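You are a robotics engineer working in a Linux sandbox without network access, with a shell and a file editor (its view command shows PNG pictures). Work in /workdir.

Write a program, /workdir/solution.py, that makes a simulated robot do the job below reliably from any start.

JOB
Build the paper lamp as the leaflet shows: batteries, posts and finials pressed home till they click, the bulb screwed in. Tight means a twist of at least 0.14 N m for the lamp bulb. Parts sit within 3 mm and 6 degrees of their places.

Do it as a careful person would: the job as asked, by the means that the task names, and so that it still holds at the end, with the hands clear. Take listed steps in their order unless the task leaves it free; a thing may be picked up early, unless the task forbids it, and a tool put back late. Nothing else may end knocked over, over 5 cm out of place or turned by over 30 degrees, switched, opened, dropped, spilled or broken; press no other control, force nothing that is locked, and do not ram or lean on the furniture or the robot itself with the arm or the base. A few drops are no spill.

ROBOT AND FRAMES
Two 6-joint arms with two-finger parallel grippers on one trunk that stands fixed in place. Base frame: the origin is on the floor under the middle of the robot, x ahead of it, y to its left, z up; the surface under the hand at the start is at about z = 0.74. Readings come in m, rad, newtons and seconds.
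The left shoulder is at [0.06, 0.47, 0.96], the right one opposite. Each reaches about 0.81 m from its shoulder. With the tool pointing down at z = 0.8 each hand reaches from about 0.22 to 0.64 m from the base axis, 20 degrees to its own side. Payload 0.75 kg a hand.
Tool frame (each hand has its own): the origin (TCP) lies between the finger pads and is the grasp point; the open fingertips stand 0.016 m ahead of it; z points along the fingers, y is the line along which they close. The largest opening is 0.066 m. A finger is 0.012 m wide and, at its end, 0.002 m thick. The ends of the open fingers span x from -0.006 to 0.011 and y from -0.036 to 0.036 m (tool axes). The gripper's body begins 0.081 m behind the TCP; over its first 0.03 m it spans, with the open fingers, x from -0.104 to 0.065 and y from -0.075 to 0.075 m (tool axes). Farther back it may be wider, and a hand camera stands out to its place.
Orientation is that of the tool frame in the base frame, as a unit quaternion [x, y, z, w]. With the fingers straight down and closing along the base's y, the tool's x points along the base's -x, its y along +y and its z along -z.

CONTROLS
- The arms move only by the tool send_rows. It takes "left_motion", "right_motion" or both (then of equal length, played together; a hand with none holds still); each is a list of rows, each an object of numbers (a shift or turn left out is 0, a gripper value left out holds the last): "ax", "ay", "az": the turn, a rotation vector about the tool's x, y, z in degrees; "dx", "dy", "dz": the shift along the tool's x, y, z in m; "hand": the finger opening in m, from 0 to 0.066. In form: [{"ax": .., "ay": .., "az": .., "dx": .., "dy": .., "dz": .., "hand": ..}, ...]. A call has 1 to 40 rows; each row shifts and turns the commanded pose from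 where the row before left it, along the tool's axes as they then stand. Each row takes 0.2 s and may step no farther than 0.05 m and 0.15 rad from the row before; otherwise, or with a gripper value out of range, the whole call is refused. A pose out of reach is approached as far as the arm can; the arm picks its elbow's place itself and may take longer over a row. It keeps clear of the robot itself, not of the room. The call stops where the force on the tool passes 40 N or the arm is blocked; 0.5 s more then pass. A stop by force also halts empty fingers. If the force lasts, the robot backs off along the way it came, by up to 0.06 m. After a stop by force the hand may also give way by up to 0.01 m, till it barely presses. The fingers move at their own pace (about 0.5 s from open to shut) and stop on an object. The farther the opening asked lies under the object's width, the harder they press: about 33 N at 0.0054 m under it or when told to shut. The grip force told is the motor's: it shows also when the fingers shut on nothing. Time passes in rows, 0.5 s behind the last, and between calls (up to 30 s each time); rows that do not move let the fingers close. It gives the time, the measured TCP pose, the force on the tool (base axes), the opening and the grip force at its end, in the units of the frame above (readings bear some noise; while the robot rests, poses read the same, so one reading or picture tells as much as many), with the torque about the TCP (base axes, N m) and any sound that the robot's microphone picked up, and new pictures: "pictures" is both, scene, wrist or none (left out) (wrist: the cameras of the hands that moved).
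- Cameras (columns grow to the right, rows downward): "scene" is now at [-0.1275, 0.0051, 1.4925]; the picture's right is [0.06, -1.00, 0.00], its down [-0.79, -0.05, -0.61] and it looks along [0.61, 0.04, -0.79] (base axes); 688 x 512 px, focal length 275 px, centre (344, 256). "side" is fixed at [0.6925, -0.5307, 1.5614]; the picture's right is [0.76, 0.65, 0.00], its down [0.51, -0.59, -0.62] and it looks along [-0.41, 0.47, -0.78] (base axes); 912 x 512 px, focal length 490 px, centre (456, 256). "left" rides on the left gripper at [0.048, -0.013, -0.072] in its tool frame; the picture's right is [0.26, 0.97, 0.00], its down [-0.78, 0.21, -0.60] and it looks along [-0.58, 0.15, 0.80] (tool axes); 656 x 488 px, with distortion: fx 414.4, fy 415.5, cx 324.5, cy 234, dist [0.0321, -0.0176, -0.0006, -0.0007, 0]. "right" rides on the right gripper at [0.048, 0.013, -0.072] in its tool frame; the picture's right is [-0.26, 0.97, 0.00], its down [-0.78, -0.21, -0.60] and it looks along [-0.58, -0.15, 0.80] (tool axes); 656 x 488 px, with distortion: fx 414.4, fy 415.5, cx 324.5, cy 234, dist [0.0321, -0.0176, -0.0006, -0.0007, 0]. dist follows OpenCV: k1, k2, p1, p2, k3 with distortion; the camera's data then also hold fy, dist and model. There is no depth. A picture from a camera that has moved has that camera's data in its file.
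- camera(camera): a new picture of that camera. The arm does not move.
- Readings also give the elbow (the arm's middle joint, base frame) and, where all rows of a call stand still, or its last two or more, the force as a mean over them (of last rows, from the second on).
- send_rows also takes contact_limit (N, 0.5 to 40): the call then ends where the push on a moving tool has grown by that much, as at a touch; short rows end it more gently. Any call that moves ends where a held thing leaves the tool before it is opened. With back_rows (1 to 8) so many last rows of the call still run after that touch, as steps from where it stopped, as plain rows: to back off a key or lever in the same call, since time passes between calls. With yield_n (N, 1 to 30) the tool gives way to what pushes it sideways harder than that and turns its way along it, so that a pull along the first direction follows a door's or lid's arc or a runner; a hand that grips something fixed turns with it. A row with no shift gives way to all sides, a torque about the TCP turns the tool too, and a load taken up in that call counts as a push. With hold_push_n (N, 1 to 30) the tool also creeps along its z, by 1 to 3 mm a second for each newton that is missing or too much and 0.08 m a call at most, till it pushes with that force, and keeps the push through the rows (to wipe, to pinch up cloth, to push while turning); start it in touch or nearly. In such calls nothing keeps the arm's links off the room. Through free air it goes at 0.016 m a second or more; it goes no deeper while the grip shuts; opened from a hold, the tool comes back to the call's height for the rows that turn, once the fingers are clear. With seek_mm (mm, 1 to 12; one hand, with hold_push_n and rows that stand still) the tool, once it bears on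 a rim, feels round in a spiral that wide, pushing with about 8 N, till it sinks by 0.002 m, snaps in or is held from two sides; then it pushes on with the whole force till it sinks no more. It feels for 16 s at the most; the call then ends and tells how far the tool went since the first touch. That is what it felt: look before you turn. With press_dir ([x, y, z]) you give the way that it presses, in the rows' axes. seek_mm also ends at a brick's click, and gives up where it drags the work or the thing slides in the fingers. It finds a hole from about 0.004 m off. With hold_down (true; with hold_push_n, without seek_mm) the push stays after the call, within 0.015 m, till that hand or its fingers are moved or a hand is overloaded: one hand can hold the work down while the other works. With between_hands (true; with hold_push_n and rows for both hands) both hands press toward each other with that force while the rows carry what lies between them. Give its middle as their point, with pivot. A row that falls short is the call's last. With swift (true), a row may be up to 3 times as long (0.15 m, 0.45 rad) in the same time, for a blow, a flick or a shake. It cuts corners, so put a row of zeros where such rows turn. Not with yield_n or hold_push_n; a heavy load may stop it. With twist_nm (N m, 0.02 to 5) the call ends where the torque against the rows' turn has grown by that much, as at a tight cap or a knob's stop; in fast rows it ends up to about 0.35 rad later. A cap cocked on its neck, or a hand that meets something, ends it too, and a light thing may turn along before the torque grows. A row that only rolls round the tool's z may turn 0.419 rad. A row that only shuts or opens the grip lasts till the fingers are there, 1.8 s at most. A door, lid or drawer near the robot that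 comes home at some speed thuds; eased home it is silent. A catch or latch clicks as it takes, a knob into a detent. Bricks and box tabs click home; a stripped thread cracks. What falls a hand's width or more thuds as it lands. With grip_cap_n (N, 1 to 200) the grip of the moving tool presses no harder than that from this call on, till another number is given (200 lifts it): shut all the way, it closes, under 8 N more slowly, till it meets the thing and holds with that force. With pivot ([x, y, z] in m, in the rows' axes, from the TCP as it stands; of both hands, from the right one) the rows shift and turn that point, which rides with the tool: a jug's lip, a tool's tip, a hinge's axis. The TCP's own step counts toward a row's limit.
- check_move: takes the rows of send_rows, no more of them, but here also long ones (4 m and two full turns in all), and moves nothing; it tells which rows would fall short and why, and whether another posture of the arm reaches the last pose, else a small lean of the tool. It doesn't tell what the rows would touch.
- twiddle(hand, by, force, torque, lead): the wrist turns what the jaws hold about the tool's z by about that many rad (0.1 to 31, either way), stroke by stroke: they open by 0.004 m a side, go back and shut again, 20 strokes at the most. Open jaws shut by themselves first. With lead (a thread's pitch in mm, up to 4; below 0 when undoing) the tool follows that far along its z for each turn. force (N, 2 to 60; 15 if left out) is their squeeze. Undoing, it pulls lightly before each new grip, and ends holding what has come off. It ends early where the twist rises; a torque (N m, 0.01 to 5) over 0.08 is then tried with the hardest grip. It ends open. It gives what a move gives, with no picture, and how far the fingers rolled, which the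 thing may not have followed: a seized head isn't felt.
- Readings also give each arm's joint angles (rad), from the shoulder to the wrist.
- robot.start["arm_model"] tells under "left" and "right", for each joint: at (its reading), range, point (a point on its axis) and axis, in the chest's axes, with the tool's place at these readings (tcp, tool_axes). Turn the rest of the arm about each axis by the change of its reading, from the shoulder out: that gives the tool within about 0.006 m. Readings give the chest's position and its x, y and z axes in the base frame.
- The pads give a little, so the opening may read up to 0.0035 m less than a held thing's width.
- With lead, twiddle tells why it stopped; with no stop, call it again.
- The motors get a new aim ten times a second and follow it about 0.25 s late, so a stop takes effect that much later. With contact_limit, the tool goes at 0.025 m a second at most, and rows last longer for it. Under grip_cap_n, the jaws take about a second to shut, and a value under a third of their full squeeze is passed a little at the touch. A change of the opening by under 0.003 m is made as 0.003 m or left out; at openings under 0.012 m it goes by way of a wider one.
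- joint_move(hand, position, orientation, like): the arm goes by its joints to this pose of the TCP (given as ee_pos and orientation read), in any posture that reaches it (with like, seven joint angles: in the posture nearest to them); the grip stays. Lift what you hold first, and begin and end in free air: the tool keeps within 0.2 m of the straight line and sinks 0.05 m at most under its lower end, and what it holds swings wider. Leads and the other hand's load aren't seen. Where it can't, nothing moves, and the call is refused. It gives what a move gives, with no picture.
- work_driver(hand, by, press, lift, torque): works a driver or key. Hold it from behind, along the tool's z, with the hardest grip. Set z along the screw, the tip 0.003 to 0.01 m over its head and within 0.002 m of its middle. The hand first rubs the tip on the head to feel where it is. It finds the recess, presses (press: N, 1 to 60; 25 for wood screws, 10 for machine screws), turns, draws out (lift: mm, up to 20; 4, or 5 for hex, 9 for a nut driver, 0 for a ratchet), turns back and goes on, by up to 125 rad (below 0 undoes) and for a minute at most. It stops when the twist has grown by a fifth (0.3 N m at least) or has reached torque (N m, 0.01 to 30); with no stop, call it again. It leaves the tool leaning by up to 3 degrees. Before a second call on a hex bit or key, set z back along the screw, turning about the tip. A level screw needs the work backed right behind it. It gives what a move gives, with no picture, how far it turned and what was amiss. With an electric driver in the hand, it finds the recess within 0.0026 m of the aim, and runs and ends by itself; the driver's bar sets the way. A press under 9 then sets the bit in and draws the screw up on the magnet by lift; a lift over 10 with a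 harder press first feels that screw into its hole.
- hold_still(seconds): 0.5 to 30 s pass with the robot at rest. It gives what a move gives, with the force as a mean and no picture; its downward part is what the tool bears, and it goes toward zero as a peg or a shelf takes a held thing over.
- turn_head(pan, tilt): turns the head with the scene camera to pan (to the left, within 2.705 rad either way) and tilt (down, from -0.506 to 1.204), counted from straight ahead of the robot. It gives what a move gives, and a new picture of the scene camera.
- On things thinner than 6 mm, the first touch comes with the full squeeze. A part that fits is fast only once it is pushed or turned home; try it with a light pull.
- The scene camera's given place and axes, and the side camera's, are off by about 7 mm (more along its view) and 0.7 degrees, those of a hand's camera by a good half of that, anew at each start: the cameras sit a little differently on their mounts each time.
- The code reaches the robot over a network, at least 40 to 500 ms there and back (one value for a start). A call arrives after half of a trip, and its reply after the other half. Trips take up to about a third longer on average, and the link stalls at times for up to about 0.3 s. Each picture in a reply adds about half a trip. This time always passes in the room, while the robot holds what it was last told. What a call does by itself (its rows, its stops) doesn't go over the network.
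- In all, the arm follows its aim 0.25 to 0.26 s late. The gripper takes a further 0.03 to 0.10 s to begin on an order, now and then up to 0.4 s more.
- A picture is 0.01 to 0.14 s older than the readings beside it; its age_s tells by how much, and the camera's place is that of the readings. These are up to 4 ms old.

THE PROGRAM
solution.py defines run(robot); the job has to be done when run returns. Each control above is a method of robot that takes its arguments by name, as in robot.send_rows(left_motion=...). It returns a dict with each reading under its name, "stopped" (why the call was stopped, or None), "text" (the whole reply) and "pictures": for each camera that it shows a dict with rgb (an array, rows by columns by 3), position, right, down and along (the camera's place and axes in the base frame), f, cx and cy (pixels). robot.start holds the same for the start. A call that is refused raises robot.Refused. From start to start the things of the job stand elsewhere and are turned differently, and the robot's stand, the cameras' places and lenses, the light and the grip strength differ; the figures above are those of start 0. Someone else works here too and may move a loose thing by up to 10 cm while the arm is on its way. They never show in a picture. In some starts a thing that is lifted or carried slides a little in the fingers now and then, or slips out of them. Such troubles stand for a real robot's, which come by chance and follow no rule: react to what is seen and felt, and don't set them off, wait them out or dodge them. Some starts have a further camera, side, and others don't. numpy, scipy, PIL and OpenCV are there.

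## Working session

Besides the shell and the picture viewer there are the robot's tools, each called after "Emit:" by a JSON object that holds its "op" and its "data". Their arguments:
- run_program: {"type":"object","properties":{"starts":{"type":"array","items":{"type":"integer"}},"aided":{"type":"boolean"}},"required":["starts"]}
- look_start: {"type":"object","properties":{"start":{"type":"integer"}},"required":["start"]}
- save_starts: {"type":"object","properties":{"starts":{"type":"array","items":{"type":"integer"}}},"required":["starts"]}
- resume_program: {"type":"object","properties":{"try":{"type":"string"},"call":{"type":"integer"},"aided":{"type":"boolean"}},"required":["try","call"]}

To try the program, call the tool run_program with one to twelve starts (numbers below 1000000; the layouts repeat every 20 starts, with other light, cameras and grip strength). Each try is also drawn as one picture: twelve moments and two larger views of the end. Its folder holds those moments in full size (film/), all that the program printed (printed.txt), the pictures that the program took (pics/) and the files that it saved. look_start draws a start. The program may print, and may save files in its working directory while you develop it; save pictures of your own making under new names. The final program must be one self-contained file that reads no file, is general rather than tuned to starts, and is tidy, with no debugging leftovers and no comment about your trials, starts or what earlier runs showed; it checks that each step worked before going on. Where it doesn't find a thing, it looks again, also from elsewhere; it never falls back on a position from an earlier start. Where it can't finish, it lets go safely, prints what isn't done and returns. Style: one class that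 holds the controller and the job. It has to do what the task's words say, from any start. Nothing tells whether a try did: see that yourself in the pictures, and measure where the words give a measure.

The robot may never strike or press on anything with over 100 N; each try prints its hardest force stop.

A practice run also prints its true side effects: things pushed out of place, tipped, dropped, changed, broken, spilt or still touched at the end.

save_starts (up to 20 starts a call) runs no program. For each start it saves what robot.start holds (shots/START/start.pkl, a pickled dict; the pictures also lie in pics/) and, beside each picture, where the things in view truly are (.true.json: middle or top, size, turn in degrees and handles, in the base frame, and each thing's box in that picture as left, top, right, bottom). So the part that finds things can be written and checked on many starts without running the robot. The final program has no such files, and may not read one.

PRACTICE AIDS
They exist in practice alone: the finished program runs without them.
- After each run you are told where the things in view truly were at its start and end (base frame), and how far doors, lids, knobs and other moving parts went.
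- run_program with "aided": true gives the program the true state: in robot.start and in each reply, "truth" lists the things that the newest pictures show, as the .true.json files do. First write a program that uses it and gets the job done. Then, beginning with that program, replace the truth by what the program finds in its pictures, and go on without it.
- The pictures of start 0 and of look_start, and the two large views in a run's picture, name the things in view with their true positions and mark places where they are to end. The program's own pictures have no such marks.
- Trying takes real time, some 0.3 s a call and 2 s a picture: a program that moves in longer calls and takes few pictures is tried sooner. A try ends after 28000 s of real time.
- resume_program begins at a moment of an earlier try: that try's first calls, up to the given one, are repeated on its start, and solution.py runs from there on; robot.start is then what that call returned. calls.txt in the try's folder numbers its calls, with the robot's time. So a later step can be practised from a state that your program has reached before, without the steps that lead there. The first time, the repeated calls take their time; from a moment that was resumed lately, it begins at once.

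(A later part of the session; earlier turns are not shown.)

```bash
cd /workdir; cat src/model.py src/ways.py src/dev.py src/full.py src/exp11.py
```

```text
# The kit's frame has its origin under the middle of the base, on top of the mat; x points away from the robot.
def box(x, y, z, sx, sy, sz, rounding=0.0):
    """A rounded box for keeping clear of: its middle, its inner half sizes and its rounding."""
    return [x, y, z, sx / 2 - rounding, sy / 2 - rounding, sz / 2 - rounding, rounding]


def model(name, solids, boxes, **traits):
    """A kind of thing: its looks, its boxes and its traits.

    A part has so much play in its holder. Lying about, it shows so much area of its colour within the radius of
    its heart, and has one of its rests: an attitude, the heart's height, and turns about the vertical."""
    return Record(**vars(shape(solids)), name=name, boxes=np.array(boxes), **traits)


CORNERS = np.array([(1, 1), (1, -1), (-1, 1), (-1, -1)])
FLUSH = 0.0001
POST_STANDS = [(-0.155, 0.15 + 0.065 * k) for k in range(4)]
PANEL_STANDS = [(-0.16, -0.15 - 0.06 * k) for k in range(4)]
RINGS = [(-0.155, 0.07, 0.013, 0.0075, 0.012), (-0.155, 0.015, 0.013, 0.0075, 0.012), (-0.155, -0.06, 0.015, 0.0072, 0.014)]
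RAILS = [(0.0, 0.178), (0.0, 0.262)]
TABLE_TOP, BASE_TOP, SOCKET_TOP, PITCH = -0.004, 0.03, 0.045, 0.06
WELLS = [(0.038, 0.018), (0.038, -0.018)]
LYING, ALL_WAYS = ry(np.pi / 2), np.arange(24) * np.pi / 12
LEAFLET = pose(ry(0.45), (0.125, 0, 0))
PLATFORM = box(-0.132, 0, 0.616, 0.6, 1.4, 0.4, 0.02)

GROUND = model('ground', [
    block(0.2, 0, 0.93, 1.1, -0.03, TABLE_TOP, 'table', traced=False),
    block(-0.07, 0, 0.34, 0.82, -0.014, 0, 'mat', spacing=0.004137),
], [box(0.2, 0, -0.1 + TABLE_TOP, 1.1, 1.6, 0.2), box(-0.07, 0, -0.05, 0.34, 0.82, 0.1), box(0, 0.6, 0.04, 0.5, 0.3, 0.1)])

HOLDERS = model('holders', [
    *(block(x, y, 0.032, 0.032, -0.002, 0.018, 'pine') for x, y in POST_STANDS),
    *(block(x, y, 0.12, 0.016, -0.002, 0.02, 'pine') for x, y in PANEL_STANDS),
    *(block(x, y, 0.16, 0.01, -0.002, 0.012, 'pine') for x, y in RAILS),
    *(lathe(x, y, [(outer, -0.002), (outer, top)], 'pine') for x, y, outer, _, top in RINGS),
    *(lathe(x, y, [(inner, 0), (inner, top + FLUSH)], 'hole') for x, y, _, inner, top in RINGS),
], [*(box(x, y, 0.009, 0.032, 0.032, 0.018) for x, y in POST_STANDS),
    *(box(x, y, 0.01, 0.12, 0.016, 0.02) for x, y in PANEL_STANDS),
    *(box(x, y, 0.006, 0.16, 0.01, 0.012) for x, y in RAILS),
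    *(box(x, y, 0, a * outer, b * outer, 2 * top, 0.003) for x, y, outer, _, top in RINGS for a, b in ((2, 1.2), (1.2, 2)))])

BASE = model('base', [
    block(0, 0, 0.152, 0.152, 0, BASE_TOP, 'wood'),
    block(0, 0, 0.162, 0.162, 0, 0.009, 'wood'),
    *(block(x, y, 0.0126, 0.0126, 0.02, BASE_TOP + FLUSH, 'hole') for x, y in CORNERS * PITCH),
    *(lathe(x, y, [(0.0074, 0.02), (0.0074, BASE_TOP + FLUSH)], 'hole') for x, y in WELLS),
    lathe(0, 0, [(0.013, 0.02), (0.013, SOCKET_TOP)], 'white'),
    lathe(0, 0, [(0.0071, 0.02), (0.0071, SOCKET_TOP + FLUSH)], 'steel'),
    block(0.0223, 0, 0.0095, 0.05, 0.02, BASE_TOP + FLUSH, 'label'),
], [box(0, 0, 0.015, 0.152, 0.152, 0.03), box(0, 0, 0.0045, 0.162, 0.162, 0.009), box(0, 0, 0.03, 0.026, 0.026, 0.03, 0.004)],
    play=[0.001, 0.001, 0.0001, 0.0005, 0.0005, 0.005], heart=(0, 0, 0.03))


def rail(a, b):
    """One of the four rails that form a post's grooves, which flare at the top."""
    return loft([rectangle(a * inner, a * 0.01, b * inner, b * 0.01, z)
                 for inner, z in ((0.0028, 0.017), (0.0028, 0.14), (0.005, 0.151))], 'wood')


POST = model('post', [
    loft([rectangle(-half, half, -half, half, z) for half, z in ((0.0045, 0.0005), (0.006, 0.0025), (0.006, 0.018))], 'wood'),
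    *(rail(a, b) for a, b in CORNERS),
    block(0, 0, 0.01, 0.01, 0.017, 0.151, 'wood'),
    *(block(0, 0, *sides, 0.018, 0.14, 'hole', traced=False) for sides in ((0.0194, 0.0056), (0.0056, 0.0194))),
    lathe(0, 0, [(0.0039, 0.15), (0.0039, 0.1715), (0.002, 0.175)], 'wood', sides=16),
], [box(0, 0, 0.009, 0.012, 0.012, 0.018), box(0, 0, 0.084, 0.02, 0.02, 0.134), box(0, 0, 0.16, 0.008, 0.008, 0.03, 0.004)],
    play=[0.0003, 0.0003, 0.0003, 0.01, 0.01, 0.01], colour='wood', heart=(0, 0, 0.084), area=0.0035, radius=0.092,
    rests=[(LYING, 0.01, ALL_WAYS)])

PANEL = model('panel', [
    *(block(a * 0.0495, 0, 0.009, 0.005, 0, 0.134, 'wood') for a in (-1, 1)),
    *(block(0, 0, 0.104, 0.005, z, z + 0.0065, 'wood') for z in (0, 0.1275)),
    block(0, 0, 0.1, 0.002, 0.004, 0.13, 'paper', traced=False),
], [box(0, 0, 0.067, 0.108, 0.005, 0.134)],
    play=[0.001, 0.0005, 0.0003, 0.02, 0.001, 0.004], heart=(0, 0, 0.067), radius=0.055, rests=[(np.eye(3), 0.067, [0])])

BARS = [(0.0607, 0, 0.0306, 0.152), (-0.0607, 0, 0.0306, 0.152), (0, 0.0607, 0.152, 0.0306), (0, -0.0607, 0.152, 0.0306)]
FRAME = model('frame', [
    *(block(*bar, 0, 0.012, 'wood') for bar in BARS),
    *(lathe(x, y, [(0.0047, 0.006), (0.0047, 0.012 + FLUSH)], 'hole', sides=16) for x, y in CORNERS * PITCH),
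], [box(x, y, 0.006, sx, sy, 0.012) for x, y, sx, sy in BARS],
    play=[0.002, 0.002, 0.0002, 0.001, 0.001, 0.01], colour='wood', heart=(0, 0, 0.006), area=0.016, radius=0.108,
    rests=[(np.eye(3), 0.006, ALL_WAYS / 4), (np.eye(3), 0.018, ALL_WAYS / 4)])

BATTERY = model('battery', [
    lathe(0, 0, [(0.0068, 0), (0.0068, 0.0357)], 'green'),
    lathe(0, 0, [(0.0068, 0.0357), (0.0068, 0.0488)], 'copper'),
], [box(0, 0, 0.025, 0.014, 0.014, 0.05, 0.005)],
    colour='green', heart=(0, 0, 0.0185), area=0.0005, radius=0.032,
    rests=[(LYING, 0.007, ALL_WAYS), (np.eye(3), 0.0185, [0])])

BULB = model('bulb', [
    lathe(0, 0, [(0.0062, 0.001), (0.0062, 0.0136)], 'steel'),
    lathe(0, 0, [(0.0075, 0.0136), (0.0188, 0.0397), (0.0202, 0.046), (0.0196, 0.0578), (0.0139, 0.0658), (0.004, 0.07)], 'white'),
], [box(0, 0, 0.05, 0.04, 0.04, 0.04, 0.02), box(0, 0, 0.032, 0.03, 0.03, 0.03, 0.015), box(0, 0, 0.012, 0.014, 0.014, 0.024, 0.005)],
    colour='white', heart=(0, 0, 0.045), area=0.0015, radius=0.045,
    rests=[(ry(1.274), 0.0185, ALL_WAYS), (LYING, 0.02, ALL_WAYS), (np.eye(3), 0.046, [0])])

FINIAL = model('finial', [
    lathe(0, 0, [(0.0088, 0), (0.0088, 0.018), (0.006, 0.0212)], 'brass'),
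    lathe(0, 0, [(0.0042, -FLUSH), (0.0042, 0.01)], 'hole', traced=False),
], [box(0, 0, 0.0105, 0.018, 0.018, 0.021, 0.006)],
    colour='brass', heart=(0, 0, 0.0103), area=0.00035, radius=0.014,
    rests=[(np.eye(3), 0.0103, [0]), (LYING, 0.009, ALL_WAYS), (rx(np.pi), 0.0109, [0])])

ROOF = model('roof', [
    block(0, 0, 0.088, 0.088, 0, 0.008, 'wood', traced=False),
    loft([rectangle(-half, half, -half, half, z) for half, z in ((0.049, 0.0078), (0.049, 0.0102), (0.016, 0.023))], 'wood'),
    lathe(0, 0, [(0.0079, 0.022), (0.0079, 0.041)], 'brass'),
    lathe(0, 0, [(0.0079, 0.04), (0.0099, 0.0418), (0.0099, 0.0424), (0.008, 0.044)], 'brass'),
], [box(0, 0, 0.006, 0.098, 0.098, 0.012), box(0, 0, 0.009, 0.075, 0.075, 0.018), box(0, 0, 0.012, 0.048, 0.048, 0.024),
    box(0, 0, 0.034, 0.018, 0.018, 0.02, 0.006)],
    colour='wood', heart=(0, 0, 0.012), area=0.008, radius=0.07,
    rests=[(np.eye(3), 0.012, ALL_WAYS / 4)])

STOCK = [(FRAME, 1), (ROOF, 1), (POST, 4), (BULB, 1), (BATTERY, 2), (FINIAL, 4)]
STEPS = [BATTERY, BULB, POST, PANEL, FRAME, FINIAL, ROOF]
LAYOUT = [(BASE, pose()), (FRAME, shift(0, 0.22, 0.012)), *((POST, shift(x, y, 0.001)) for x, y in POST_STANDS),
          *((PANEL, pose(rx(-0.04), (x, y - 0.0005, 0))) for x, y in PANEL_STANDS)]


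def finger(side):
    """A finger in the tool's frame, when the hand is shut."""
    def section(x0, x1, y0, y1, z):
        return rectangle(x0, x1, side * y0, side * y1, z)
    tip, middle = (-0.0015, 0.0086, 0.0, 0.002, 0.0159), (-0.016, 0.0167, 0.004, 0.0198, -0.025)
    root = [(-0.017, 0.0177, 0.0035, 0.0208, -0.0249), (-0.029, 0.034, 0.003, 0.021, -0.06), (-0.029, 0.034, 0.003, 0.021, -0.08)]
    return model('finger', [loft([section(*tip), section(*middle)], 'finger', spacing=0.00113),
                            loft([section(*ring) for ring in root], 'finger', traced=False)],
                 [box(0.0025, side * 0.003, 0.01, 0.014, 0.006, 0.012), box(0.002, side * 0.007, -0.003, 0.023, 0.011, 0.014),
                  box(0.0005, side * 0.011, -0.018, 0.032, 0.016, 0.016), box(0.001, side * 0.013, -0.054, 0.056, 0.02, 0.056, 0.004)])


FINGERS = [finger(-1), finger(1)]
GRIPPER_BOXES = [box(0.002, 0, -0.097, 0.064, 0.15, 0.034), box(-0.083, 0, -0.115, 0.046, 0.046, 0.046, 0.008),
                 box(-0.045, 0, -0.125, 0.05, 0.036, 0.03), box(0, 0, -0.165, 0.07, 0.07, 0.14, 0.025),
                 box(0.048, 0, -0.081, 0.036, 0.052, 0.03, 0.008)]
GRIPPER = model('gripper', [block(x, y, 2 * (a + r), 2 * (b + r), z - c - r, z + c + r, 'finger', traced=False)
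                            for x, y, z, a, b, c, r in GRIPPER_BOXES], GRIPPER_BOXES)


# ---------------------------------------------------------------- keeping clear

def shell(boxes, spacing, margin=0.0):
    """Spheres (x, y, z, radius) that cover the skin of rounded boxes."""
    spheres = []
    for *middle, a, b, c, rounding in boxes:
        halves = np.array([a, b, c])
        counts = np.where(halves < 0.25 * spacing, 1, np.ceil(2 * halves / spacing) + 1).astype(int)
        grid = np.stack(np.meshgrid(*(np.linspace(-1, 1, n) * (n > 1) for n in counts)), -1).reshape(-1, 3)
        grid = grid[((np.abs(grid) == 1) | (counts == 1)).any(1)]
        spheres.append(np.c_[middle + grid * halves, np.full(len(grid), rounding + (halves * (counts == 1)).max() + margin)])
    return np.vstack(spheres)


def finger_skin():
    """Points on the finger that lies toward the tool's y, when the hand is shut."""
    sections = np.array([(-0.075, -0.024, 0.028, 0.003, 0.022), (-0.05, -0.028, 0.032, 0.003, 0.022),
                         (-0.025, -0.016, 0.0175, 0.004, 0.02), (0.016, -0.002, 0.009, 0.0, 0.0025)])
    points = []
    for z in (0.016, 0.011, 0.006, 0.0, -0.007, -0.015, -0.025, -0.037, -0.05, -0.065):
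        x0, x1, y0, y1 = (np.interp(z, sections[:, 0], column) for column in sections[:, 1:].T)
        points += [(x, y, z, 0.0) for x in np.linspace(x0, x1, 3 if z > -0.02 else 5) for y in (y0, y1)]
    return np.array(points)


FINGER_SKIN, GRIPPER_SKIN = finger_skin(), shell(GRIPPER_BOXES, 0.019, margin=0.004)


def fingers_skin(width):
    one = FINGER_SKIN + [0, width / 2, 0, 0]
    return np.vstack([one, one * [1, -1, 1, 1]])


def hand_boxes(T, width):
    return [(T, GRIPPER.boxes)] + [(T @ shift(0, side * width / 2, 0), one.boxes) for side, one in zip((-1, 1), FINGERS)]


def moved(T, spheres):
    return np.c_[apply(T, spheres[:, :3]), spheres[:, 3]]


def obstacles(placements):
    """Gathers pairs of a pose and its boxes for quick measuring."""
    axes = np.concatenate([np.tile(T[:3, :3], (len(boxes), 1, 1)) for T, boxes in placements])
    middle = np.vstack([apply(T, np.asarray(boxes)[:, :3]) for T, boxes in placements])
    sizes = np.vstack([np.asarray(boxes)[:, 3:] for _, boxes in placements])
    extent = np.einsum('mij,mj->mi', np.abs(axes), sizes[:, :3]) + sizes[:, 3:]
    return Record(axes=axes, origin=np.einsum('mi,mij->mj', middle, axes), half=sizes[:, :3], rounding=sizes[:, 3],
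                  low=middle - extent, high=middle + extent)


def gap(spheres, things, enough=0.05):
    """The least distance between the spheres and the obstacles, up to what is enough."""
    centres, radii = spheres[:, :3], spheres[:, 3:]
    near = ((things.low < (centres + radii).max(0) + enough) & (things.high > (centres - radii).min(0) - enough)).all(1)
    if not near.any():
        return enough
    out = np.abs(centres @ things.axes[near] - things.origin[near, None]) - things.half[near, None]
    x, y, z = out.transpose(2, 0, 1)
    outside = np.sqrt(np.maximum(x, 0) ** 2 + np.maximum(y, 0) ** 2 + np.maximum(z, 0) ** 2)
    distance = outside + np.minimum(np.maximum(np.maximum(x, y), z), 0) - things.rounding[near, None] - radii.T
    return min(distance.min(), enough)


# ---------------------------------------------------------------- how the parts are handled

PAD = np.array([0.003, 0.0, 0.011])
BACK = 0.04
TENTHS = np.arange(24) / 10


def grips(spots, leans, headings=(0.0,), rolls=(0.0,)):
    """Poses of the tool on a part, each with its merit. A spot is (x, y, z, how deep in the jaws, merit)."""
    return [(merit - 2 * abs(roll), pose(R, (x, y, z) - R @ [PAD[0], 0, depth])) for x, y, z, depth, merit in spots
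            for heading in headings for lean in leans for roll in rolls
            for R in (tool_axes(heading, lean) @ rz(roll), tool_axes(heading, lean) @ rz(roll + np.pi))]


def handling(kind, turns, seats, entry, **traits):
    """Tells how a part is gripped and put in.

    It looks the same in so many turns about its axis. It is free of its holder at lift above its rest. It enters
    the lamp at entry above its seat, and is clear of it from hover. Pressed with push, it clicks. It may be laid
    down in the first lays of its rests; with none it goes from hand to hand."""
    vars(kind).update(
        dict(twist=0.012, squeeze=200, push=0, lift=0.03, hover=entry, span=0.0, lays=1, askew=0.15), **traits, entry=entry,
        ways=np.array([pose(rz(2 * np.pi * k / turns)) for k in range(turns)]),
        seats=[seat if np.ndim(seat) == 2 else shift(*seat) for seat in seats])


handling(BATTERY, 24, [(x, y, 0.01) for x, y in WELLS], 0.02, width=0.0136, opening=0.024, push=14, askew=0.3,
         grips=grips([(0, 0, 0.04, 0.0115, 0)], TENTHS[5:12])
         + grips([(0, 0, z, 0.0115, 0) for z in (0.009, 0.025, 0.041)], TENTHS[12::2])
         + grips([(0, 0, z, 0.0135, -1) for z in (0.005, 0.045)], TENTHS[9:23:2]))
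handling(BULB, 24, [(0, 0, 0.03)], 0.015, width=0.04, opening=0.052, squeeze=20, askew=0.55, twist=0.04,
         grips=grips([(0, 0, 0.049, 0.009, 0)], TENTHS[5:12])
         + grips([(0, 0, 0.049, 0.009, 0)], TENTHS[2::3], rolls=(-0.6, -0.3, 0, 0.3, 0.6)))
handling(POST, 4, [(x, y, 0.013) for x, y in CORNERS[[1, 0, 3, 2]] * PITCH], 0.017, width=0.02, opening=0.034, push=12, lift=0.035,
         grips=grips([(0, 0, z, 0.007, -15 * (z - 0.05)) for z in (0.05, 0.07, 0.09, 0.11, 0.13)], TENTHS[8:17]), lays=0)
handling(PANEL, 2, [pose(rz(turn)) @ shift(0, PITCH, BASE_TOP) for turn in (-np.pi / 2, 0, np.pi, np.pi / 2)], 0.134,
         width=0.005, opening=0.02, hover=0.158, lift=0.035, span=0.054, lays=0,
         grips=grips([(-x, 0, 0.127, 0.011, -25 * abs(x)) for x in (0, -0.015, 0.015, 0.028, 0.04)], TENTHS[2:14]))
handling(FRAME, 4, [(0, 0, 0.164)], 0.024, width=0.0306, opening=0.046, span=0.06, lays=0,
         grips=grips([(0, y, 0.006, depth, merit) for y in (-0.0607, 0.0607) for depth, merit in ((0.007, 0), (0.012, -1))], TENTHS[5:11]))
handling(FINIAL, 24, [(x, y, 0.176) for x, y in CORNERS * PITCH], 0.012, width=0.0176, opening=0.03, push=12, lays=2,
         grips=grips([(0, 0, 0.0115, 0.01, 0)], np.r_[TENTHS[2:11], TENTHS[11::2]]))
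handling(ROOF, 4, [(0, 0, 0.168)], 0.008, width=0.0175, opening=0.034, span=0.044,
         grips=grips([(0, 0, 0.0325, 0.0115, 0)], TENTHS[3:11], ALL_WAYS[:6]))
handling(BASE, 24, [], 0.0, width=0.026, opening=0.04, lift=0.0, grips=grips([(0, 0, 0.039, 0.011, 0)], TENTHS[5:11]))
STEEP_PANEL_GRIPS, BULB_TURNING_GRIPS = PANEL.grips[8:20], BULB.grips[:14]
import sys, time, pickle, os, traceback
cv2.setNumThreads(1)
np.set_printoptions(precision=4,suppress=True,linewidth=220)
def fmt(x):
    if isinstance(x,(float,np.floating)): return f'{x:.4g}'
    if isinstance(x,np.ndarray): return np.array2string(x,precision=4,separator=' ')
    return str(x)
class Spy:
    def __init__(s,r): s.r=r; s.n=0; s.b=None
    def __getattr__(s,k):
        f=getattr(s.r,k)
        if k in('start','Refused') or not callable(f): return f
        def g(**a):
            s.n+=1; s.last=r=f(**a)
            if s.b is not None:
                s.b.clock=r.get('clock',s.b.clock)
                extra=[l for l in r.get('text','').split('\n') if l.strip() and not l.startswith(('left_','right_','chest','head','clock','left joints','right joints'))]
                if k in('camera','joint_move','turn_head'): extra=[l for l in extra if 'heard' in l or 'stop' in l]
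                extra=[l for l in extra if 'stops so far' not in l]
                if extra: s.b.note('REPLY',k,'|'.join(extra)[:260])
            return r
        return g
class Dev(LampBuilder):
    def __init__(self,robot):
        self.out=open('dev.txt','w',buffering=1); self.log=[]; self.clock=0; self.calls=0; self.shot=0; self.t0=time.time(); self.overlays=True; self.pending=None
        super().__init__(Spy(robot)); self.robot.b=self
    def note(self,*a): print(f'[{self.robot.n} {self.clock:.0f}]',*map(fmt,a),file=self.out)
    def note_play(self,arm,path,free): self.pending=dict(path=np.array(path),free=free,learnt=arm.learnt.copy())
    def send(self,arm,rows,**o):
        q0=arm.joints.copy(); aim=arm.aim.copy(); pend,self.pending=self.pending,None
        r=super().send(arm,rows,**o); self.reply=r
        self.log.append(dict(h=arm.name,n=self.robot.n,q0=q0,aim0=aim,rows=rows,q=arm.joints.copy(),o=o,T=arm.tool.T.copy(),play=pend,r={k:v for k,v in r.items() if k!='pictures'}))
        return r
    def measure_mount(self,arm):
        r=super().measure_mount(arm); self.note('mount',arm.name,support(r)[0],(offset(arm.mount,arm.camera.T)*1e3).round(1)); return r
    def snap(self,arm):
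        v=super().snap(arm); v.call=self.robot.n; return v
    def register(self,views,focus=()):
        T0=[v.arm.tool.T.copy() for v in views]; F0=[p.T.copy() for p in focus]
        r=super().register(views,focus); self.shot+=1
        self.note('see',self.shot,*[f'{v.arm.name[0]} {(offset(T,v.arm.tool.T)*1e3).round(1).tolist()}' for v,T in zip(views,T0)],'%.2f/%d'%support(r),*[f'{p.model.name} {"%.2f/%d"%support(r,[p])} {(offset(T,p.T)*1e3).round(1).tolist()}' for p,T in zip(focus,F0)])
        if self.overlays:
            for seen in r.sights: cv2.imwrite(f'see{self.shot:03d}_{seen.view.arm.name}.jpg',draw(seen,1.5),[1,85])
        self.log.append(dict(shot=self.shot,views=[dict(call=v.call,h=v.arm.name,C=placed(v.camera),bodies=[(b.model.name,placed(b)) for b in self.bodies()]) for i,v in enumerate(views)]))
        return r
    def save(self):
        import resource
        self.note('cpu',time.process_time(),'real',time.time()-self.t0,'MB',resource.getrusage(0).ru_maxrss//1024)
        pickle.dump(self.log,open('log.pkl','wb'))
    def checkpoint(self,name):
        self.calls=self.robot.n
        d={k:v for k,v in vars(self).items() if k not in('robot','out','log')}
        models={id(m):k for k,m in globals().items() if isinstance(m,Record) and hasattr(m,'boxes')}; models.update({id(m):f'FINGERS[{i}]' for i,m in enumerate(FINGERS)})
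        class P(pickle.Pickler):
            def persistent_id(s,o): return models.get(id(o))
        with open(f'state_{name}.pkl','wb') as f: P(f).dump(d)
        self.note('CHECKPOINT',name,'call',self.calls)
    def advance(self,kind,seat):
        self.checkpoint(str(self.robot.n)); return super().advance(kind,seat)
    @classmethod
    def restore(cls,robot,path):
        class U(pickle.Unpickler):
            def persistent_load(s,k): return eval(k)
        self=cls.__new__(cls); vars(self).update(U(open(path,'rb')).load())
        self.robot=Spy(robot); self.robot.n=self.calls; self.robot.b=self; self.out=open('dev.txt','w',buffering=1); self.log=[]; self.t0=time.time()
        return self
def guarded(b,f):
    try: f(b)
    except Exception: b.note(traceback.format_exc()); print(traceback.format_exc()[-300:])
    b.save()
def run(robot): guarded(Dev(robot),Dev.build)
def experiment(b):
    hold=max(b.holds_on(b.base),key=lambda h:h.merit+(h.arm.name=='left')); arm=hold.arm; other=b.other(arm)
    b.park(other); b.grasp(arm,b.base,hold.grip)
    other.course=[]; arm.course=[arm.tool.T]
    b.view(other,apply(b.base.T,(-0.05,-0.05*other.side,0.02)),0.25,other.side*1.0,0.35)
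    def see(tag):
        b.loosen(b.base,variances(0.003,0.003,0.003,0.02,0.02,0.12))
        r=b.look(arm,other,focus=[b.base]); b.note(tag,'base',b.base.T[:3,3]*1e3,logm(b.base.T[:3,:3]),'tool',arm.tool.T[:3,3]*1e3,np.arctan2(arm.tool.T[1,1],arm.tool.T[0,1]),b.reply[arm.name+'_force'],b.reply[arm.name+'_wrist_torque'],arm.width)
    see('held'); start=arm.tool.T.copy(); C=shift(*b.base.T[:3,3])
    for f in (3,6,9):
        b.glide(arm,shift(0,0,0.003)@start,step=0.002,rest=2,force=-f,free=False); see(f'pull {f}')
        if b.base.T[2,3]>0.002: break
    for t in (0.1,0.2,0.3):
        b.glide(arm,shift(0,0,0.003)@C@pose(rz(t))@inverse(C)@start,step=0.003,rest=2,force=-f,free=False); see(f'turn {t}')
    b.glide(arm,C@pose(rz(t))@inverse(C)@start,step=0.002,rest=2,free=False); see('down')
    b.let_go(arm); see('free')
def run(robot): guarded(Dev.restore(robot,'/workdir/runs/015_start103/state_60.pkl'),experiment)
```

```bash
cd /workdir; sed -n 290,322p src/core.py; cat src/vision.py
```

```text
            def gain(x):
                return explains(patch, trial(x))[0]

            x = np.array([0, 0, max(turns, key=lambda turn: gain((0, 0, turn)))], float)
            x = climb(gain, x, np.array([0.004, 0.004, 0.16 * (len(turns) > 1)]))
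            for end_for_end in (0, np.pi) if turns is ALL_WAYS else (0,):
                guess = trial(x + [0, 0, end_for_end])
                covariance = self.resting_doubt(kind, guess.T, 0.003, 0.1) + 1e-9 * np.eye(6)
                share, _ = support(fit([(view, bodies + [guess], [guess])], [guess], [guess.T.copy()], covariance))
                gained, shown, whole = explains(patch, guess)
                found.append(Record(T=guess.T, merit=gained * (1 + share), share=share,
                                    sure=share > 0.62 and shown > 0.8 * whole and gained > 0.45 * shown))
        found.sort(key=lambda guess: -guess.merit)
        self.note('guesses', kind.name, found[0].T[:3, 3], found[0].sure, *[f'{g.T[:3, 2].round(1)} {g.merit:.0f} {g.share:.2f}' for g in found[:3]])
        return found

    def scan(self, arm):
        """Looks for the missing parts."""
        result = self.look(arm)
        if result.good:
            self.discover(result.sights[0].view)

    def reconsider(self, view, part):
        """Sees in a close picture whether a loose part rests another way round than was thought."""
        self.balance(view)
        if view.balance is None:
            return False
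        kind, eye = part.model, placed(view.camera)[:3, 3]
        guesses = self.guesses(view, kind, apply(part.T, kind.heart) - eye, part)
        same = max([guess.merit for guess in guesses if guess.T[:3, 2] @ part.T[:3, 2] > 0.8], default=0)
        if not guesses[0].sure or guesses[0].merit < 1.02 * same:
            return False


# ---------------------------------------------------------------- solid models and their edges in pictures

# Each material's colour beside the mat's (log red/blue, log green excess, log brightness), and how far it strays.
MATERIALS = {
    'any': ((0.43, 0.01, -0.2), (0.4, 0.1, 0.6)),
    'mat': ((0.0, 0.0, 0.0), (0.06, 0.02, 0.3)),
    'table': ((0.25, 0.06, 0.23), (0.08, 0.05, 0.28)),
    'wood': ((0.74, -0.07, -0.66), (0.26, 0.03, 0.35)),
    'pine': ((0.77, 0.05, -0.55), (0.17, 0.03, 0.38)),
    'hole': ((0.95, -0.08, -1.75), (0.35, 0.07, 0.6)),
    'white': ((0.34, 0.02, 0.3), (0.08, 0.018, 0.3)),
    'paper': ((0.52, 0.04, -0.15), (0.12, 0.03, 0.45)),
    'brass': ((1.15, 0.28, -0.55), (0.45, 0.12, 0.45)),
    'label': ((0.93, 0.2, -0.08), (0.17, 0.06, 0.22)),
    'green': ((-0.03, 0.52, -0.5), (0.13, 0.15, 0.3)),
    'copper': ((1.0, 0.1, -0.5), (0.38, 0.08, 0.45)),
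    'steel': ((0.3, 0.01, -0.45), (0.12, 0.03, 0.5)),
    'finger': ((0.29, 0.0, -1.2), (0.12, 0.03, 0.38)),
}
MATERIAL = {name: i for i, name in enumerate(MATERIALS)}
COLOUR, SPREAD = (np.array(part) for part in zip(*MATERIALS.values()))


def loft(rings, material, traced=True, spacing=0.00213):
    """A convex solid through a stack of like polygons, with sample points along its edges."""
    rings = np.asarray(rings, float)
    k, n = rings.shape[:2]
    ahead = np.roll(rings, -1, 1)
    normals = np.cross(ahead[1:] - rings[:-1], rings[1:] - ahead[:-1]).reshape(-1, 3)
    anchors = ((rings[:-1] + rings[1:] + ahead[:-1] + ahead[1:]) / 4).reshape(-1, 3)
    caps = [np.cross(rings[j] - rings[j].mean(0), ahead[j] - rings[j].mean(0)).sum(0) for j in (0, -1)]
    normals, anchors = np.vstack([normals, caps]), np.vstack([anchors, rings[[0, -1]].mean(1)])
    normals *= np.sign(((anchors - rings.mean((0, 1))) * normals).sum(1))[:, None]
    normals /= np.linalg.norm(normals, axis=1)[:, None]
    planes = np.c_[normals, -(normals * anchors).sum(1)]
    sides = np.arange((k - 1) * n).reshape(k - 1, n)
    stack = np.vstack([np.full(n, sides.size), sides, np.full(n, sides.size + 1)])
    first = np.r_[np.roll(sides, 1, 1).ravel(), stack[:-1].ravel()]
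    second = np.r_[sides.ravel(), stack[1:].ravel()]
    start = np.vstack([rings[:-1].reshape(-1, 3), rings.reshape(-1, 3)])
    span = np.vstack([rings[1:].reshape(-1, 3), ahead.reshape(-1, 3)]) - start
    length = np.linalg.norm(span, axis=1)
    count = np.ceil(length / spacing).astype(int) * traced
    edge = np.repeat(np.arange(len(count)), count)
    part = (np.arange(len(edge)) - (np.cumsum(count) - count)[edge] + 0.5) / count[edge]
    return Record(planes=planes, corners=rings.reshape(-1, 3), material=MATERIAL[material],
                  points=start[edge] + part[:, None] * span[edge], steps=span[edge] / count[edge, None],
                  faces=np.stack([planes[first[edge]], planes[second[edge]]], 1))


def rectangle(x0, x1, y0, y1, z):
    return [(x0, y0, z), (x1, y0, z), (x1, y1, z), (x0, y1, z)]


def block(x, y, sx, sy, z0, z1, material, **options):
    return loft([rectangle(x - sx / 2, x + sx / 2, y - sy / 2, y + sy / 2, z) for z in (z0, z1)], material, **options)


def lathe(x, y, profile, material, sides=24, **options):
    """A convex solid of revolution from (radius, height) pairs."""
    turn = np.arange(sides) * 2 * np.pi / sides
    grow = 2 / (1 + np.cos(np.pi / sides))
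    return loft([np.c_[x + grow * r * np.cos(turn), y + grow * r * np.sin(turn), np.full(sides, z)]
                 for r, z in profile], material, **options)


def shape(solids):
    faces = np.concatenate([s.faces for s in solids])
    return Record(solids=solids, points=np.concatenate([s.points for s in solids]), faces=faces,
                  steps=np.concatenate([s.steps for s in solids]),
                  crease=(faces[:, 0, :3] * faces[:, 1, :3]).sum(1) < 0.8)


def node(T=None, parent=None, model=None):
    """A frame that rides on another, and the rigid thing that it carries."""
    return Record(T=np.eye(4) if T is None else T, parent=parent, model=model, slot=None)


def placed(frame):
    return frame.T if frame.parent is None else placed(frame.parent) @ frame.T


def among(thing, things):
    return any(thing is other for other in things)


def rides_on(frame, carrier):
    return frame is not None and (frame is carrier or rides_on(frame.parent, carrier))


def make_view(picture, camera):
    """A picture freed of distortion, with the frame of its camera."""
    rgb = picture['rgb'].astype(np.float32)
    K = np.array([[picture['f'], 0, picture['cx']], [0, picture.get('fy', picture['f']), picture['cy']], [0, 0, 1]])
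    K[:2, 2] -= 0.5
    if 'dist' in picture:
        maps = cv2.initUndistortRectifyMap(K, np.asarray(picture['dist'], float), None, K, rgb.shape[1::-1], cv2.CV_32FC1)
        rgb = cv2.remap(rgb, *maps, cv2.INTER_CUBIC, borderMode=cv2.BORDER_REPLICATE).clip(0, 255)
    r, g, b = np.log(cv2.GaussianBlur(rgb, (0, 0), 0.9) + 6).transpose(2, 0, 1)
    return Record(rgb=rgb, tone=np.dstack([r - b, g - (r + b) / 2, (r + g + b) / 3]), camera=camera,
                  f=K.diagonal()[:2].copy(), centre=K[:2, 2], size=np.array(rgb.shape[1::-1]))


def pixels(view, points):
    """Pixel places of points that are given in the camera's frame."""
    return points[..., :2] / np.maximum(points[..., 2:], 1e-4) * view.f + view.centre


def cast(view, bodies, uv):
    """Depth, material, face normal and body number of what the model shows at these pixels."""
    rays = np.c_[(uv - view.centre) / view.f, np.ones(len(uv))]
    depth, material = np.full(len(uv), 9.0), np.zeros(len(uv), int)
    normal, owner = np.zeros((len(uv), 3)), np.full(len(uv), -1)
    to_camera = inverse(placed(view.camera))
    u, v = uv[:, 0].copy(), uv[:, 1].copy()
    for number, body in enumerate(bodies):
        T = to_camera @ placed(body)
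        for solid in body.model.solids:
            corners = apply(T, solid.corners)
            if corners[:, 2].max() < 0.005:
                continue
            if corners[:, 2].min() < 0.005:
                near = np.arange(len(uv))
            else:
                outline = pixels(view, corners)
                low, high = outline.min(0), outline.max(0)
                if (high < 0).any() or (low > view.size).any():
                    continue
                near = np.flatnonzero((u >= low[0]) & (u <= high[0]) & (v >= low[1]) & (v <= high[1]))
            if not len(near):
                continue
            n = solid.planes[:, :3] @ T[:3, :3].T
            slope = rays[near] @ n.T
            reach = (n @ T[:3, 3] - solid.planes[:, 3]) / np.where(np.abs(slope) < 1e-12, 1e-12, slope)
            entries = np.where(slope < 0, reach, -9.0)
            face = entries.argmax(1)
            entry = entries[np.arange(len(near)), face]
            hit = (entry < np.where(slope < 0, 9.0, reach).min(1)) & (entry > 0) & (entry < depth[near])
            near = near[hit]
            depth[near], material[near], normal[near], owner[near] = entry[hit], solid.material, n[face[hit]], number
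    return depth, material, normal, owner


def edges(view, bodies, traced):
    """The edges of the traced bodies that the view should show, with the material on either side."""
    to_camera = inverse(placed(view.camera))
    found = [[np.zeros((0, *size), kind) for size, kind in (((), int), ((3,), float), ((3,), float), ((2,), float), ((2,), float))]]
    for number, body in enumerate(bodies):
        if not among(body, traced):
            continue
        T, model = to_camera @ placed(body), body.model
        front = model.faces @ np.r_[inverse(T)[:3, 3], 1] > 0
        index = np.flatnonzero((front[:, 0] != front[:, 1]) | (front[:, 0] & model.crease))
        points = apply(T, model.points[index])
        uv = pixels(view, points)
        along = pixels(view, points + model.steps[index] @ T[:3, :3].T) - uv
        keep = (points[:, 2] > 0.02) & (uv > 5).all(1) & (uv < view.size - 6).all(1) & (np.hypot(*along.T) > 0.25)
        found.append([a[keep] for a in (np.full(len(index), number), model.points[index], points, uv, along)])
    body, local, points, uv, along = (np.concatenate(part) for part in zip(*found))
    length = np.hypot(*along.T)
    normal = np.c_[-along[:, 1], along[:, 0]] / length[:, None]
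    shifts = (0, 1.5, -1.5, 3.5, -3.5)
    depth, material, face, owner = (a.reshape(len(shifts), len(uv), *a.shape[1:]) for a in
                                    cast(view, bodies, np.vstack([uv + s * normal for s in shifts])))
    z = points[:, 2]
    bend = (face[1] * face[2]).sum(1) < 0.75
    differs = material[1] != material[2]
    hidden = (owner[1:] != body) & (depth[1:] < z - 0.012)
    keep = (depth[0] > z - 0.0008) & ~hidden.any(0) & (differs | bend | (np.abs(depth[1] - depth[2]) > 0.008))
    keep &= (owner[1] == body) | (owner[2] == body)
    wide = (material[3] == material[1]) & (material[4] == material[2])
    weight = np.minimum(length / 4, 1.0) * np.where(differs, 1.0, 0.4) * np.where(wide, 1.0, 0.5)
    gap = COLOUR[material[1]] - COLOUR[material[2]]
    probe = gap / (SPREAD[material[1]] ** 2 + SPREAD[material[2]] ** 2)
    probe /= np.maximum((probe * gap).sum(1), 1e-9)[:, None]
    blind = (material[1:3] == MATERIAL['any']).any(0)
    return Record(view=view, bodies=bodies, body=body[keep], local=local[keep], normal=normal[keep],
                  weight=weight[keep], probe=probe[keep], differs=differs[keep], blind=blind[keep])


def project(seen, free):
    """Where the edge points fall in the picture, and how they move with each free frame."""
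    view = seen.view
    world = np.zeros((len(seen.body), 3))
    for number in np.unique(seen.body):
        world[seen.body == number] = apply(placed(seen.bodies[number]), seen.local[seen.body == number])
    C = placed(view.camera)
    points = apply(inverse(C), world)
    z = np.maximum(points[:, 2], 1e-3)
    lens = (C[:3, :2].T[None] - (points[:, :2] / z[:, None])[:, :, None] * C[:3, 2]) * (view.f / z[:, None])[:, :, None]
    J = np.zeros((len(z), 2, 6 * len(free)))
    for k, frame in enumerate(free):
        sign = np.array([rides_on(b, frame) for b in seen.bodies], float)[seen.body] - rides_on(view.camera, frame)
        F = placed(frame)
        J[:, :, 6 * k:6 * k + 3] = lens @ F[:3, :3]
        J[:, :, 6 * k + 3:6 * k + 6] = np.cross((world - F[:3, 3])[:, None], lens) @ F[:3, :3]
        J[:, :, 6 * k:6 * k + 6] *= sign[:, None, None]
    return pixels(view, points), J


def sample(image, uv):
    """The image at any array of pixel places."""
    flat = uv.reshape(-1, 2).astype(np.float32)
    rows = np.pad(flat, ((0, -len(flat) % 1024), (0, 0))).reshape(-1, 1024, 2)
    if not len(flat):
        return np.zeros(uv.shape[:-1] + image.shape[2:], np.float32)
    values = cv2.remap(image, rows, None, cv2.INTER_LINEAR, borderMode=cv2.BORDER_REPLICATE)
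    return values.reshape(-1, *image.shape[2:])[:len(flat)].reshape(uv.shape[:-1] + image.shape[2:])


def contrast(tone, uv, seen, pick, reach):
    """How much of the expected change of colour is there across the picked edges at these places, up to 1."""
    change = sample(tone, uv + reach * seen.normal[pick]) - sample(tone, uv - reach * seen.normal[pick])
    expected = (change * seen.probe[pick]).sum(-1)
    return np.clip(np.where(seen.blind[pick], 0.7 * np.abs(expected).clip(0, 0.8), expected), -0.3, 0.8) / 0.8


def match(seen, uv, reach):
    """For each edge point the offsets along its normal of the three best edges nearby, and their merit."""
    t = np.arange(-reach - 2.5, reach + 2.6, 0.5)
    line = uv[:, None] + t[None, :, None] * seen.normal[:, None]
    side = np.c_[seen.normal[:, 1], -seen.normal[:, 0]][:, None] * 1.2
    rgb = sum(sample(seen.view.rgb, line + k * side) for k in (-1, 0, 1)) / 3
    tone = sample(seen.view.tone, line)
    slope = np.linalg.norm(rgb[:, 3:] + rgb[:, 2:-1] - rgb[:, 1:-2] - rgb[:, :-3], axis=2)
    slope = (slope[:, 1:] + slope[:, :-1])[:, 2:-2] / 4
    level = rgb[:, 4:-4].mean(2)
    agree = ((tone[:, 8:] - tone[:, :-8]) * seen.probe[:, None]).sum(2)
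    merit = np.clip((slope - 2.5) / (0.1 * level + 5), 0, 1)
    merit *= np.where(seen.differs[:, None], np.clip((agree - 0.08) / 0.35, 0.6 * seen.blind[:, None], 1), 0.8)
    before, here, after = slope[:, :-2], slope[:, 1:-1], slope[:, 2:]
    merit = merit[:, 1:-1] * ((here > before) & (here >= after))
    merit *= np.sqrt(np.minimum(here / (0.6 * (here * (merit > 0)).max(1, keepdims=True) + 1e-6), 1))
    place = t[5:-5] + 0.25 * (before - after) / np.minimum(before - 2 * here + after, -1e-6)
    best = np.argsort(-merit, 1)[:, :3]
    return np.take_along_axis(np.where(merit > 0, place, 0), best, 1), np.take_along_axis(merit, best, 1)


def search(sights, free, covariance, rng):
    """Moves the free frames to the best match of colour edges within their uncertainty."""
    parts = []
    for seen in sights:
        pick = np.flatnonzero(seen.differs)
        uv, J = project(seen, free)
        pick = pick[np.abs(J[pick]).sum((1, 2)) > 0]
        if len(pick):
            pick = rng.choice(pick, min(len(pick), 350), replace=False, p=seen.weight[pick] / seen.weight[pick].sum())
            parts.append((seen, pick, uv[pick], J[pick]))
    if not parts:
        return
    root = np.linalg.cholesky(covariance)
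    moves = np.concatenate([J @ root for *_, J in parts])
    strength, axes = np.linalg.eigh(np.einsum('nia,nib->ab', moves, moves) / len(moves))
    size = np.sqrt(np.maximum(strength, 1e-9))
    best, width = np.zeros((1, len(size))), np.ones(len(size)) * 1.3
    for blur in (9.0, 5.0, 3.0, 2.0, 1.5):
        if blur > 2 and size.max() < 0.8 * blur:
            continue
        trials = np.vstack([best, best[rng.integers(len(best), size=500)] + rng.normal(size=(500, len(size))) * width])
        score = -0.003 * (trials ** 2).sum(1)
        for seen, pick, uv, J in parts:
            tone = cv2.GaussianBlur(seen.view.tone, (0, 0), blur / 2)
            places = uv + (trials @ (J @ root @ axes).reshape(-1, len(size)).T).reshape(len(trials), -1, 2)
            score += contrast(tone, places, seen, pick, blur).sum(1) / len(moves)
        best, width = trials[np.argsort(-score)[:6]], np.minimum(0.6 * blur / size, 0.5)
    step = root @ axes @ best[0]
    for k, frame in enumerate(free):
        frame.T = frame.T @ nudge(step[6 * k:6 * k + 6])


def fit(scenes, free, start, covariance, reaches=(6, 4, 2.5)):
    """Fits the free frames to the pictures. Each scene is (view, bodies in it, bodies whose edges count)."""
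    prior = np.linalg.inv(covariance)
    for turn, reach in enumerate(reaches):
        if turn != 1:
            sights = [edges(*scene) for scene in scenes]
        rows, places, merits, weights = [], [], [], []
        for seen in sights:
            uv, J = project(seen, free)
            place, merit = match(seen, uv, reach)
            rows.append(np.einsum('ni,nia->na', seen.normal, J))
            places.append(place), merits.append(merit), weights.append(seen.weight)
        A, place, merit, weight = (np.concatenate(part) for part in (rows, places, merits, weights))
        drift = np.concatenate([offset(T, frame.T) for T, frame in zip(start, free)])
        step, every = np.zeros(len(drift)), np.arange(len(A))
        for scale in np.geomspace(reach * 0.6, max(reach * 0.25, 0.7), 8):
            error = place - (A @ step)[:, None]
            trust = merit / (1 + (error / scale) ** 2) ** 2
            choice = trust.argmax(1)
            w = weight * trust[every, choice] * 0.25
            information = (A.T * w) @ A + prior
            step = np.linalg.solve(information, (A.T * w) @ place[every, choice] - prior @ drift)
        for k, frame in enumerate(free):
            frame.T = frame.T @ nudge(step[6 * k:6 * k + 6])
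    miss = place[every, choice] - A @ step
    good = merit[every, choice] * (np.abs(miss) < 1.3)
    for seen, part in zip(sights, np.split(np.c_[miss, good], np.cumsum([len(s.body) for s in sights])[:-1])):
        seen.miss, seen.good = part.T
    return Record(sights=sights, covariance=np.linalg.inv(information))


def support(result, bodies=None):
    """The share of these bodies' colour edges that the pictures bear out, and the amount of such edges."""
    total = found = 0.0
    for seen in result.sights:
        chosen = np.array([bodies is None or among(body, bodies) for body in seen.bodies])[seen.body]
        weight = seen.weight * chosen * seen.differs
        total, found = total + weight.sum(), found + weight @ seen.good
    return found / max(total, 1e-9), total


def unlikeness(view, uv):
    """How badly the colour at these pixels suits each material."""
    strays = (sample(view.tone, uv)[..., None, :] - view.balance - COLOUR) / SPREAD
    return (strays ** 2).sum(-1) / 2 + np.log(SPREAD).sum(1)


def surround(view, bodies, spot, radius):
    """The pixels round a spot, with what the model shows there so far."""
    middle = apply(inverse(placed(view.camera)), spot)
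    steps = np.linspace(-1, 1, 56) * radius / middle[2] * view.f[0] * np.linalg.norm(middle) / middle[2]
    uv = pixels(view, middle) + np.stack(np.meshgrid(steps, steps), -1).reshape(-1, 2)
    depth, material, _, _ = cast(view, bodies, uv)
    depth[(uv < 0).any(1) | (uv > view.size - 1).any(1)] = 0
    cost = unlikeness(view, uv)
    cost = np.minimum(cost - cost.min(1, keepdims=True), 4) / 4
    return Record(view=view, uv=uv, depth=depth, cost=cost, plain=cost[np.arange(len(uv)), material])


def explains(patch, body):
    """How many pixels of a patch a further body explains, less those against it; how many show it; how many could."""
    depth, material, _, owner = cast(patch.view, [body], patch.uv)
    shown = np.flatnonzero(depth < patch.depth)
    return (patch.plain[shown] - patch.cost[shown, material[shown]]).sum(), len(shown), (owner == 0).sum()


def climb(merit, x, steps):
    """The best place near x by a search along the axes with shrinking steps."""
    best = merit(x)
    for scale in (1, 1, 1, 0.5, 0.5, 0.25):
        for step in np.diag(steps * scale)[steps > 0]:
            best, x = max([(best, x)] + [(merit(y), y) for y in (x + step, x - step)], key=lambda pair: pair[0])
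    return x
```

```bash
cd /workdir; cat tools/dry.py tools/dryall.sh tools/moves.py tools/load.py; ls runs | tail -12
```

```text
# kinematic dry run from the true places: dry.py START [NCHARS]
import pickle,sys,os,json,glob
K=int(sys.argv[1]); d='/tmp/dry/start'+sys.argv[1]; os.makedirs(d,exist_ok=True); os.chdir(d)
exec(compile(open('/workdir/solution.py').read(),'/workdir/solution.py','exec'))
class Fake:
    class Refused(Exception): pass
    def __init__(s,k):
        s.start=pickle.load(open(f'/workdir/shots/{k}/start.pkl','rb')); s.r={k:v for k,v in s.start.items() if k not in('pictures','arm_model')}; s.r['text']=''
        s.sh={h:shift(*np.add(s.start['chest position'],s.start['arm_model'][h]['point'][1])) for h in SIDE}; s.T={h:forward(SIDE[h],np.delete(s.start[h+'_joint angles'],2)) for h in SIDE}
    def joint_move(s,hand,like,**k):
        s.T[hand]=forward(SIDE[hand],np.delete(like,2)); return s.send_rows()
    def camera(s,camera): return {'pictures':{camera:s.start['pictures'][camera]}}
    def send_rows(s,left_motion=None,right_motion=None,**k):
        for h,rows in(('left',left_motion),('right',right_motion)):
            for r in rows or []:
                d=np.array([r.get(k,0) for k in('dx','dy','dz','ax','ay','az')],float); d[3:]=np.radians(d[3:]); s.T[h]=s.T[h]@nudge(d); s.r['clock']+=0.2
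                if 'hand' in r: s.r[h+'_grip_width']=r['hand'] or s.kind.width
            s.r[h+'_ee_pos']=(s.sh[h]@s.T[h])[:3,3]; s.r[h+'_joint angles']=np.insert(backward(SIDE[h],s.T[h]),2,0)
        s.r['clock']+=0.7
        return dict(s.r)
SAG*=0; FRICTION*=0; STIFFNESS*=1e6
def look(s,*a,**k): s.robot.r.r['clock']+=0.3*len(a); s.pics=getattr(s,'pics',0)+len(a); return Record(good=True,sights=[Record(view=None)])
Dev.look=look; Dev.borne_out=lambda *a:True; Dev.reconsider=lambda *a:False; Dev.checkpoint=lambda *a:None
Dev.see_held=lambda s,arm,*a,alone=False: look(s,*[0]*(2-alone))
op=Dev.press
def press(s,arm,f): op(s,arm,f); s.clicked=f>9
Dev.press=press
og=Dev.shut
def shut(s,arm,kind): s.robot.r.kind=kind; return og(s,arm,kind)
Dev.shut=shut
ost=Dev.stroke
def stroke(s,arm,bulb):
    q=arm.tool.T.copy(); ost(s,arm,bulb); a=abs(logm(arm.tool.T[:3,:3]@q[:3,:3].T)[2]); bulb.T[2,3]-=a*0.00048
    if bulb.T[2,3]<0.03: bulb.T[2,3]=0.03; return 0.5
    return 0.1
Dev.stroke=stroke
def survey(s):
    if 'STATE' in os.environ:
        o=Dev.restore(s.robot.r,'/workdir/runs/'+os.environ['STATE']); keep={k:getattr(s,k) for k in('robot','out','berth')}; vars(s).update(vars(o)); vars(s).update(keep)
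        for arm in s.arms: arm.learnt*=0; arm.anchored=True; arm.aim=arm.joints; s.robot.r.T[arm.name]=forward(arm.side,arm.joints); s.robot.r.r[arm.name+'_grip_width']=arm.width
        return
    th={}
    for f in glob.glob(f'/workdir/shots/{K}/pics/*.true.json'):
        for t in json.load(open(f))['things']: th[t['name'],tuple(t['centre'])]=t
    fr=[t for t in th.values() if t['name']=='top frame'][0]['centre']; s.stand=shift(-fr[0],0.22-fr[1],-TABLE_HEIGHT)
    for kind,T in LAYOUT: s.add_part(kind,T.copy(),variances(kind.play))
    s.base=s.parts[0]
    for t in th.values():
        kind={'lamp roof':ROOF,'lamp bulb':BULB,'lamp battery':BATTERY,'brass finial':FINIAL}.get(t['name'])
        if kind:
            yaw=np.radians(t['yaw']); rng=np.random.default_rng(K+len(s.parts)+int(os.environ.get('SEED',0))*100)
            for i in range(50):
                R=rz(yaw if t['tilt']<5 else yaw+rng.choice([-1,1])*np.pi/2 if kind is BATTERY else rng.uniform(0,7))@ry(np.radians(t['tilt']))
                T=pose(R,apply(s.stand,t['centre']))@shift(0,0,-t['size'][2]/2)
                if gap(moved(T,shell(kind.boxes,0.01)),s.surroundings(s.left,s.fixtures[:1],other_arm=False))>0: break
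            s.add_part(kind,T,np.eye(6)*1e-6,loose=True)
    if s.wanted(): s.add_part(FINIAL,pose(rz(K)@LYING,(0.07,-0.43,0.005)) if K in(3,7,9,14) else shift(0.07,-0.33,0),np.eye(6)*1e-6,loose=True)
    for arm in s.arms: arm.tool.T=s.tool_at(arm,arm.joints)
    for arm in s.arms: s.park(arm)
Dev.survey=survey
on=Dev.note
Dev.note=lambda s,*a: on(s,*a) if 'V' in os.environ or a[0] not in('misfit','closed','at part','pressed','lift','stroke') else None
osv=Dev.save
Dev.save=lambda s:(s.note('pics',s.pics),osv(s))
DRY=True
run(Fake(K))
print(open('dev.txt').read()[-int(sys.argv[2]):])
#!/bin/bash
# dryall.sh "starts"
cd /workdir
echo $1 | tr ' ' '\n' | xargs -P2 -I{} sh -c "python3 tools/dry.py {} 1 >/dev/null 2>&1"
for k in $1; do f=/tmp/dry/start$k/dev.txt; echo "$k: $(grep -c DONE $f) done $(grep -c TAKE $f) takes $(grep -c 'STEP lay' $f) lay $(grep -c 'STEP pass' $f) pass $(grep -c 'no observer' $f) noobs $(grep -c ROOM $f) room | $(grep -E '^[A-Za-z]*Error' $f) $(grep SETBACK $f | cut -d' ' -f4- | uniq -c | tr -s ' \n' ' ') | $(grep pics $f) $(tail -1 $f | cut -d' ' -f3-4)"; done
import pickle,sys,numpy as np
np.set_printoptions(precision=1,suppress=True,linewidth=200)
s,a,b=sys.argv[1],int(sys.argv[2]),int(sys.argv[3])
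for e in pickle.load(open(f'/workdir/runs/{s}/log.pkl','rb')):
    if 'n' in e and a<=e['n']<=b:
        h=e['h'];r=e['r']
        print(' ',e['n'],h,len(e['rows']),r['clock'],r[h+'_force'],r[h+'_wrist_torque'],r[h+'_grip_width'],np.array(r[h+'_ee_pos'])*1000,'dq',(e['q']-e['q0'])*1e3,'aim-q',(e['aim0']-e['q'])*1e3,r['stopped'] or '')
# exec this, then b=state('015_start101/state_82.pkl')
import os,sys
os.makedirs('/tmp/st',exist_ok=True); os.chdir('/tmp/st')
exec(compile(open('/workdir/solution.py').read(),'/workdir/solution.py','exec'))
def state(p): return Dev.restore(Record(Refused=ValueError),'/workdir/runs/'+p)
014_start0
014_start21
014_start42
015_start100
015_start101
015_start103
015_start105
015_start107
015_start108
015_start109
015_start117
016_start103
```

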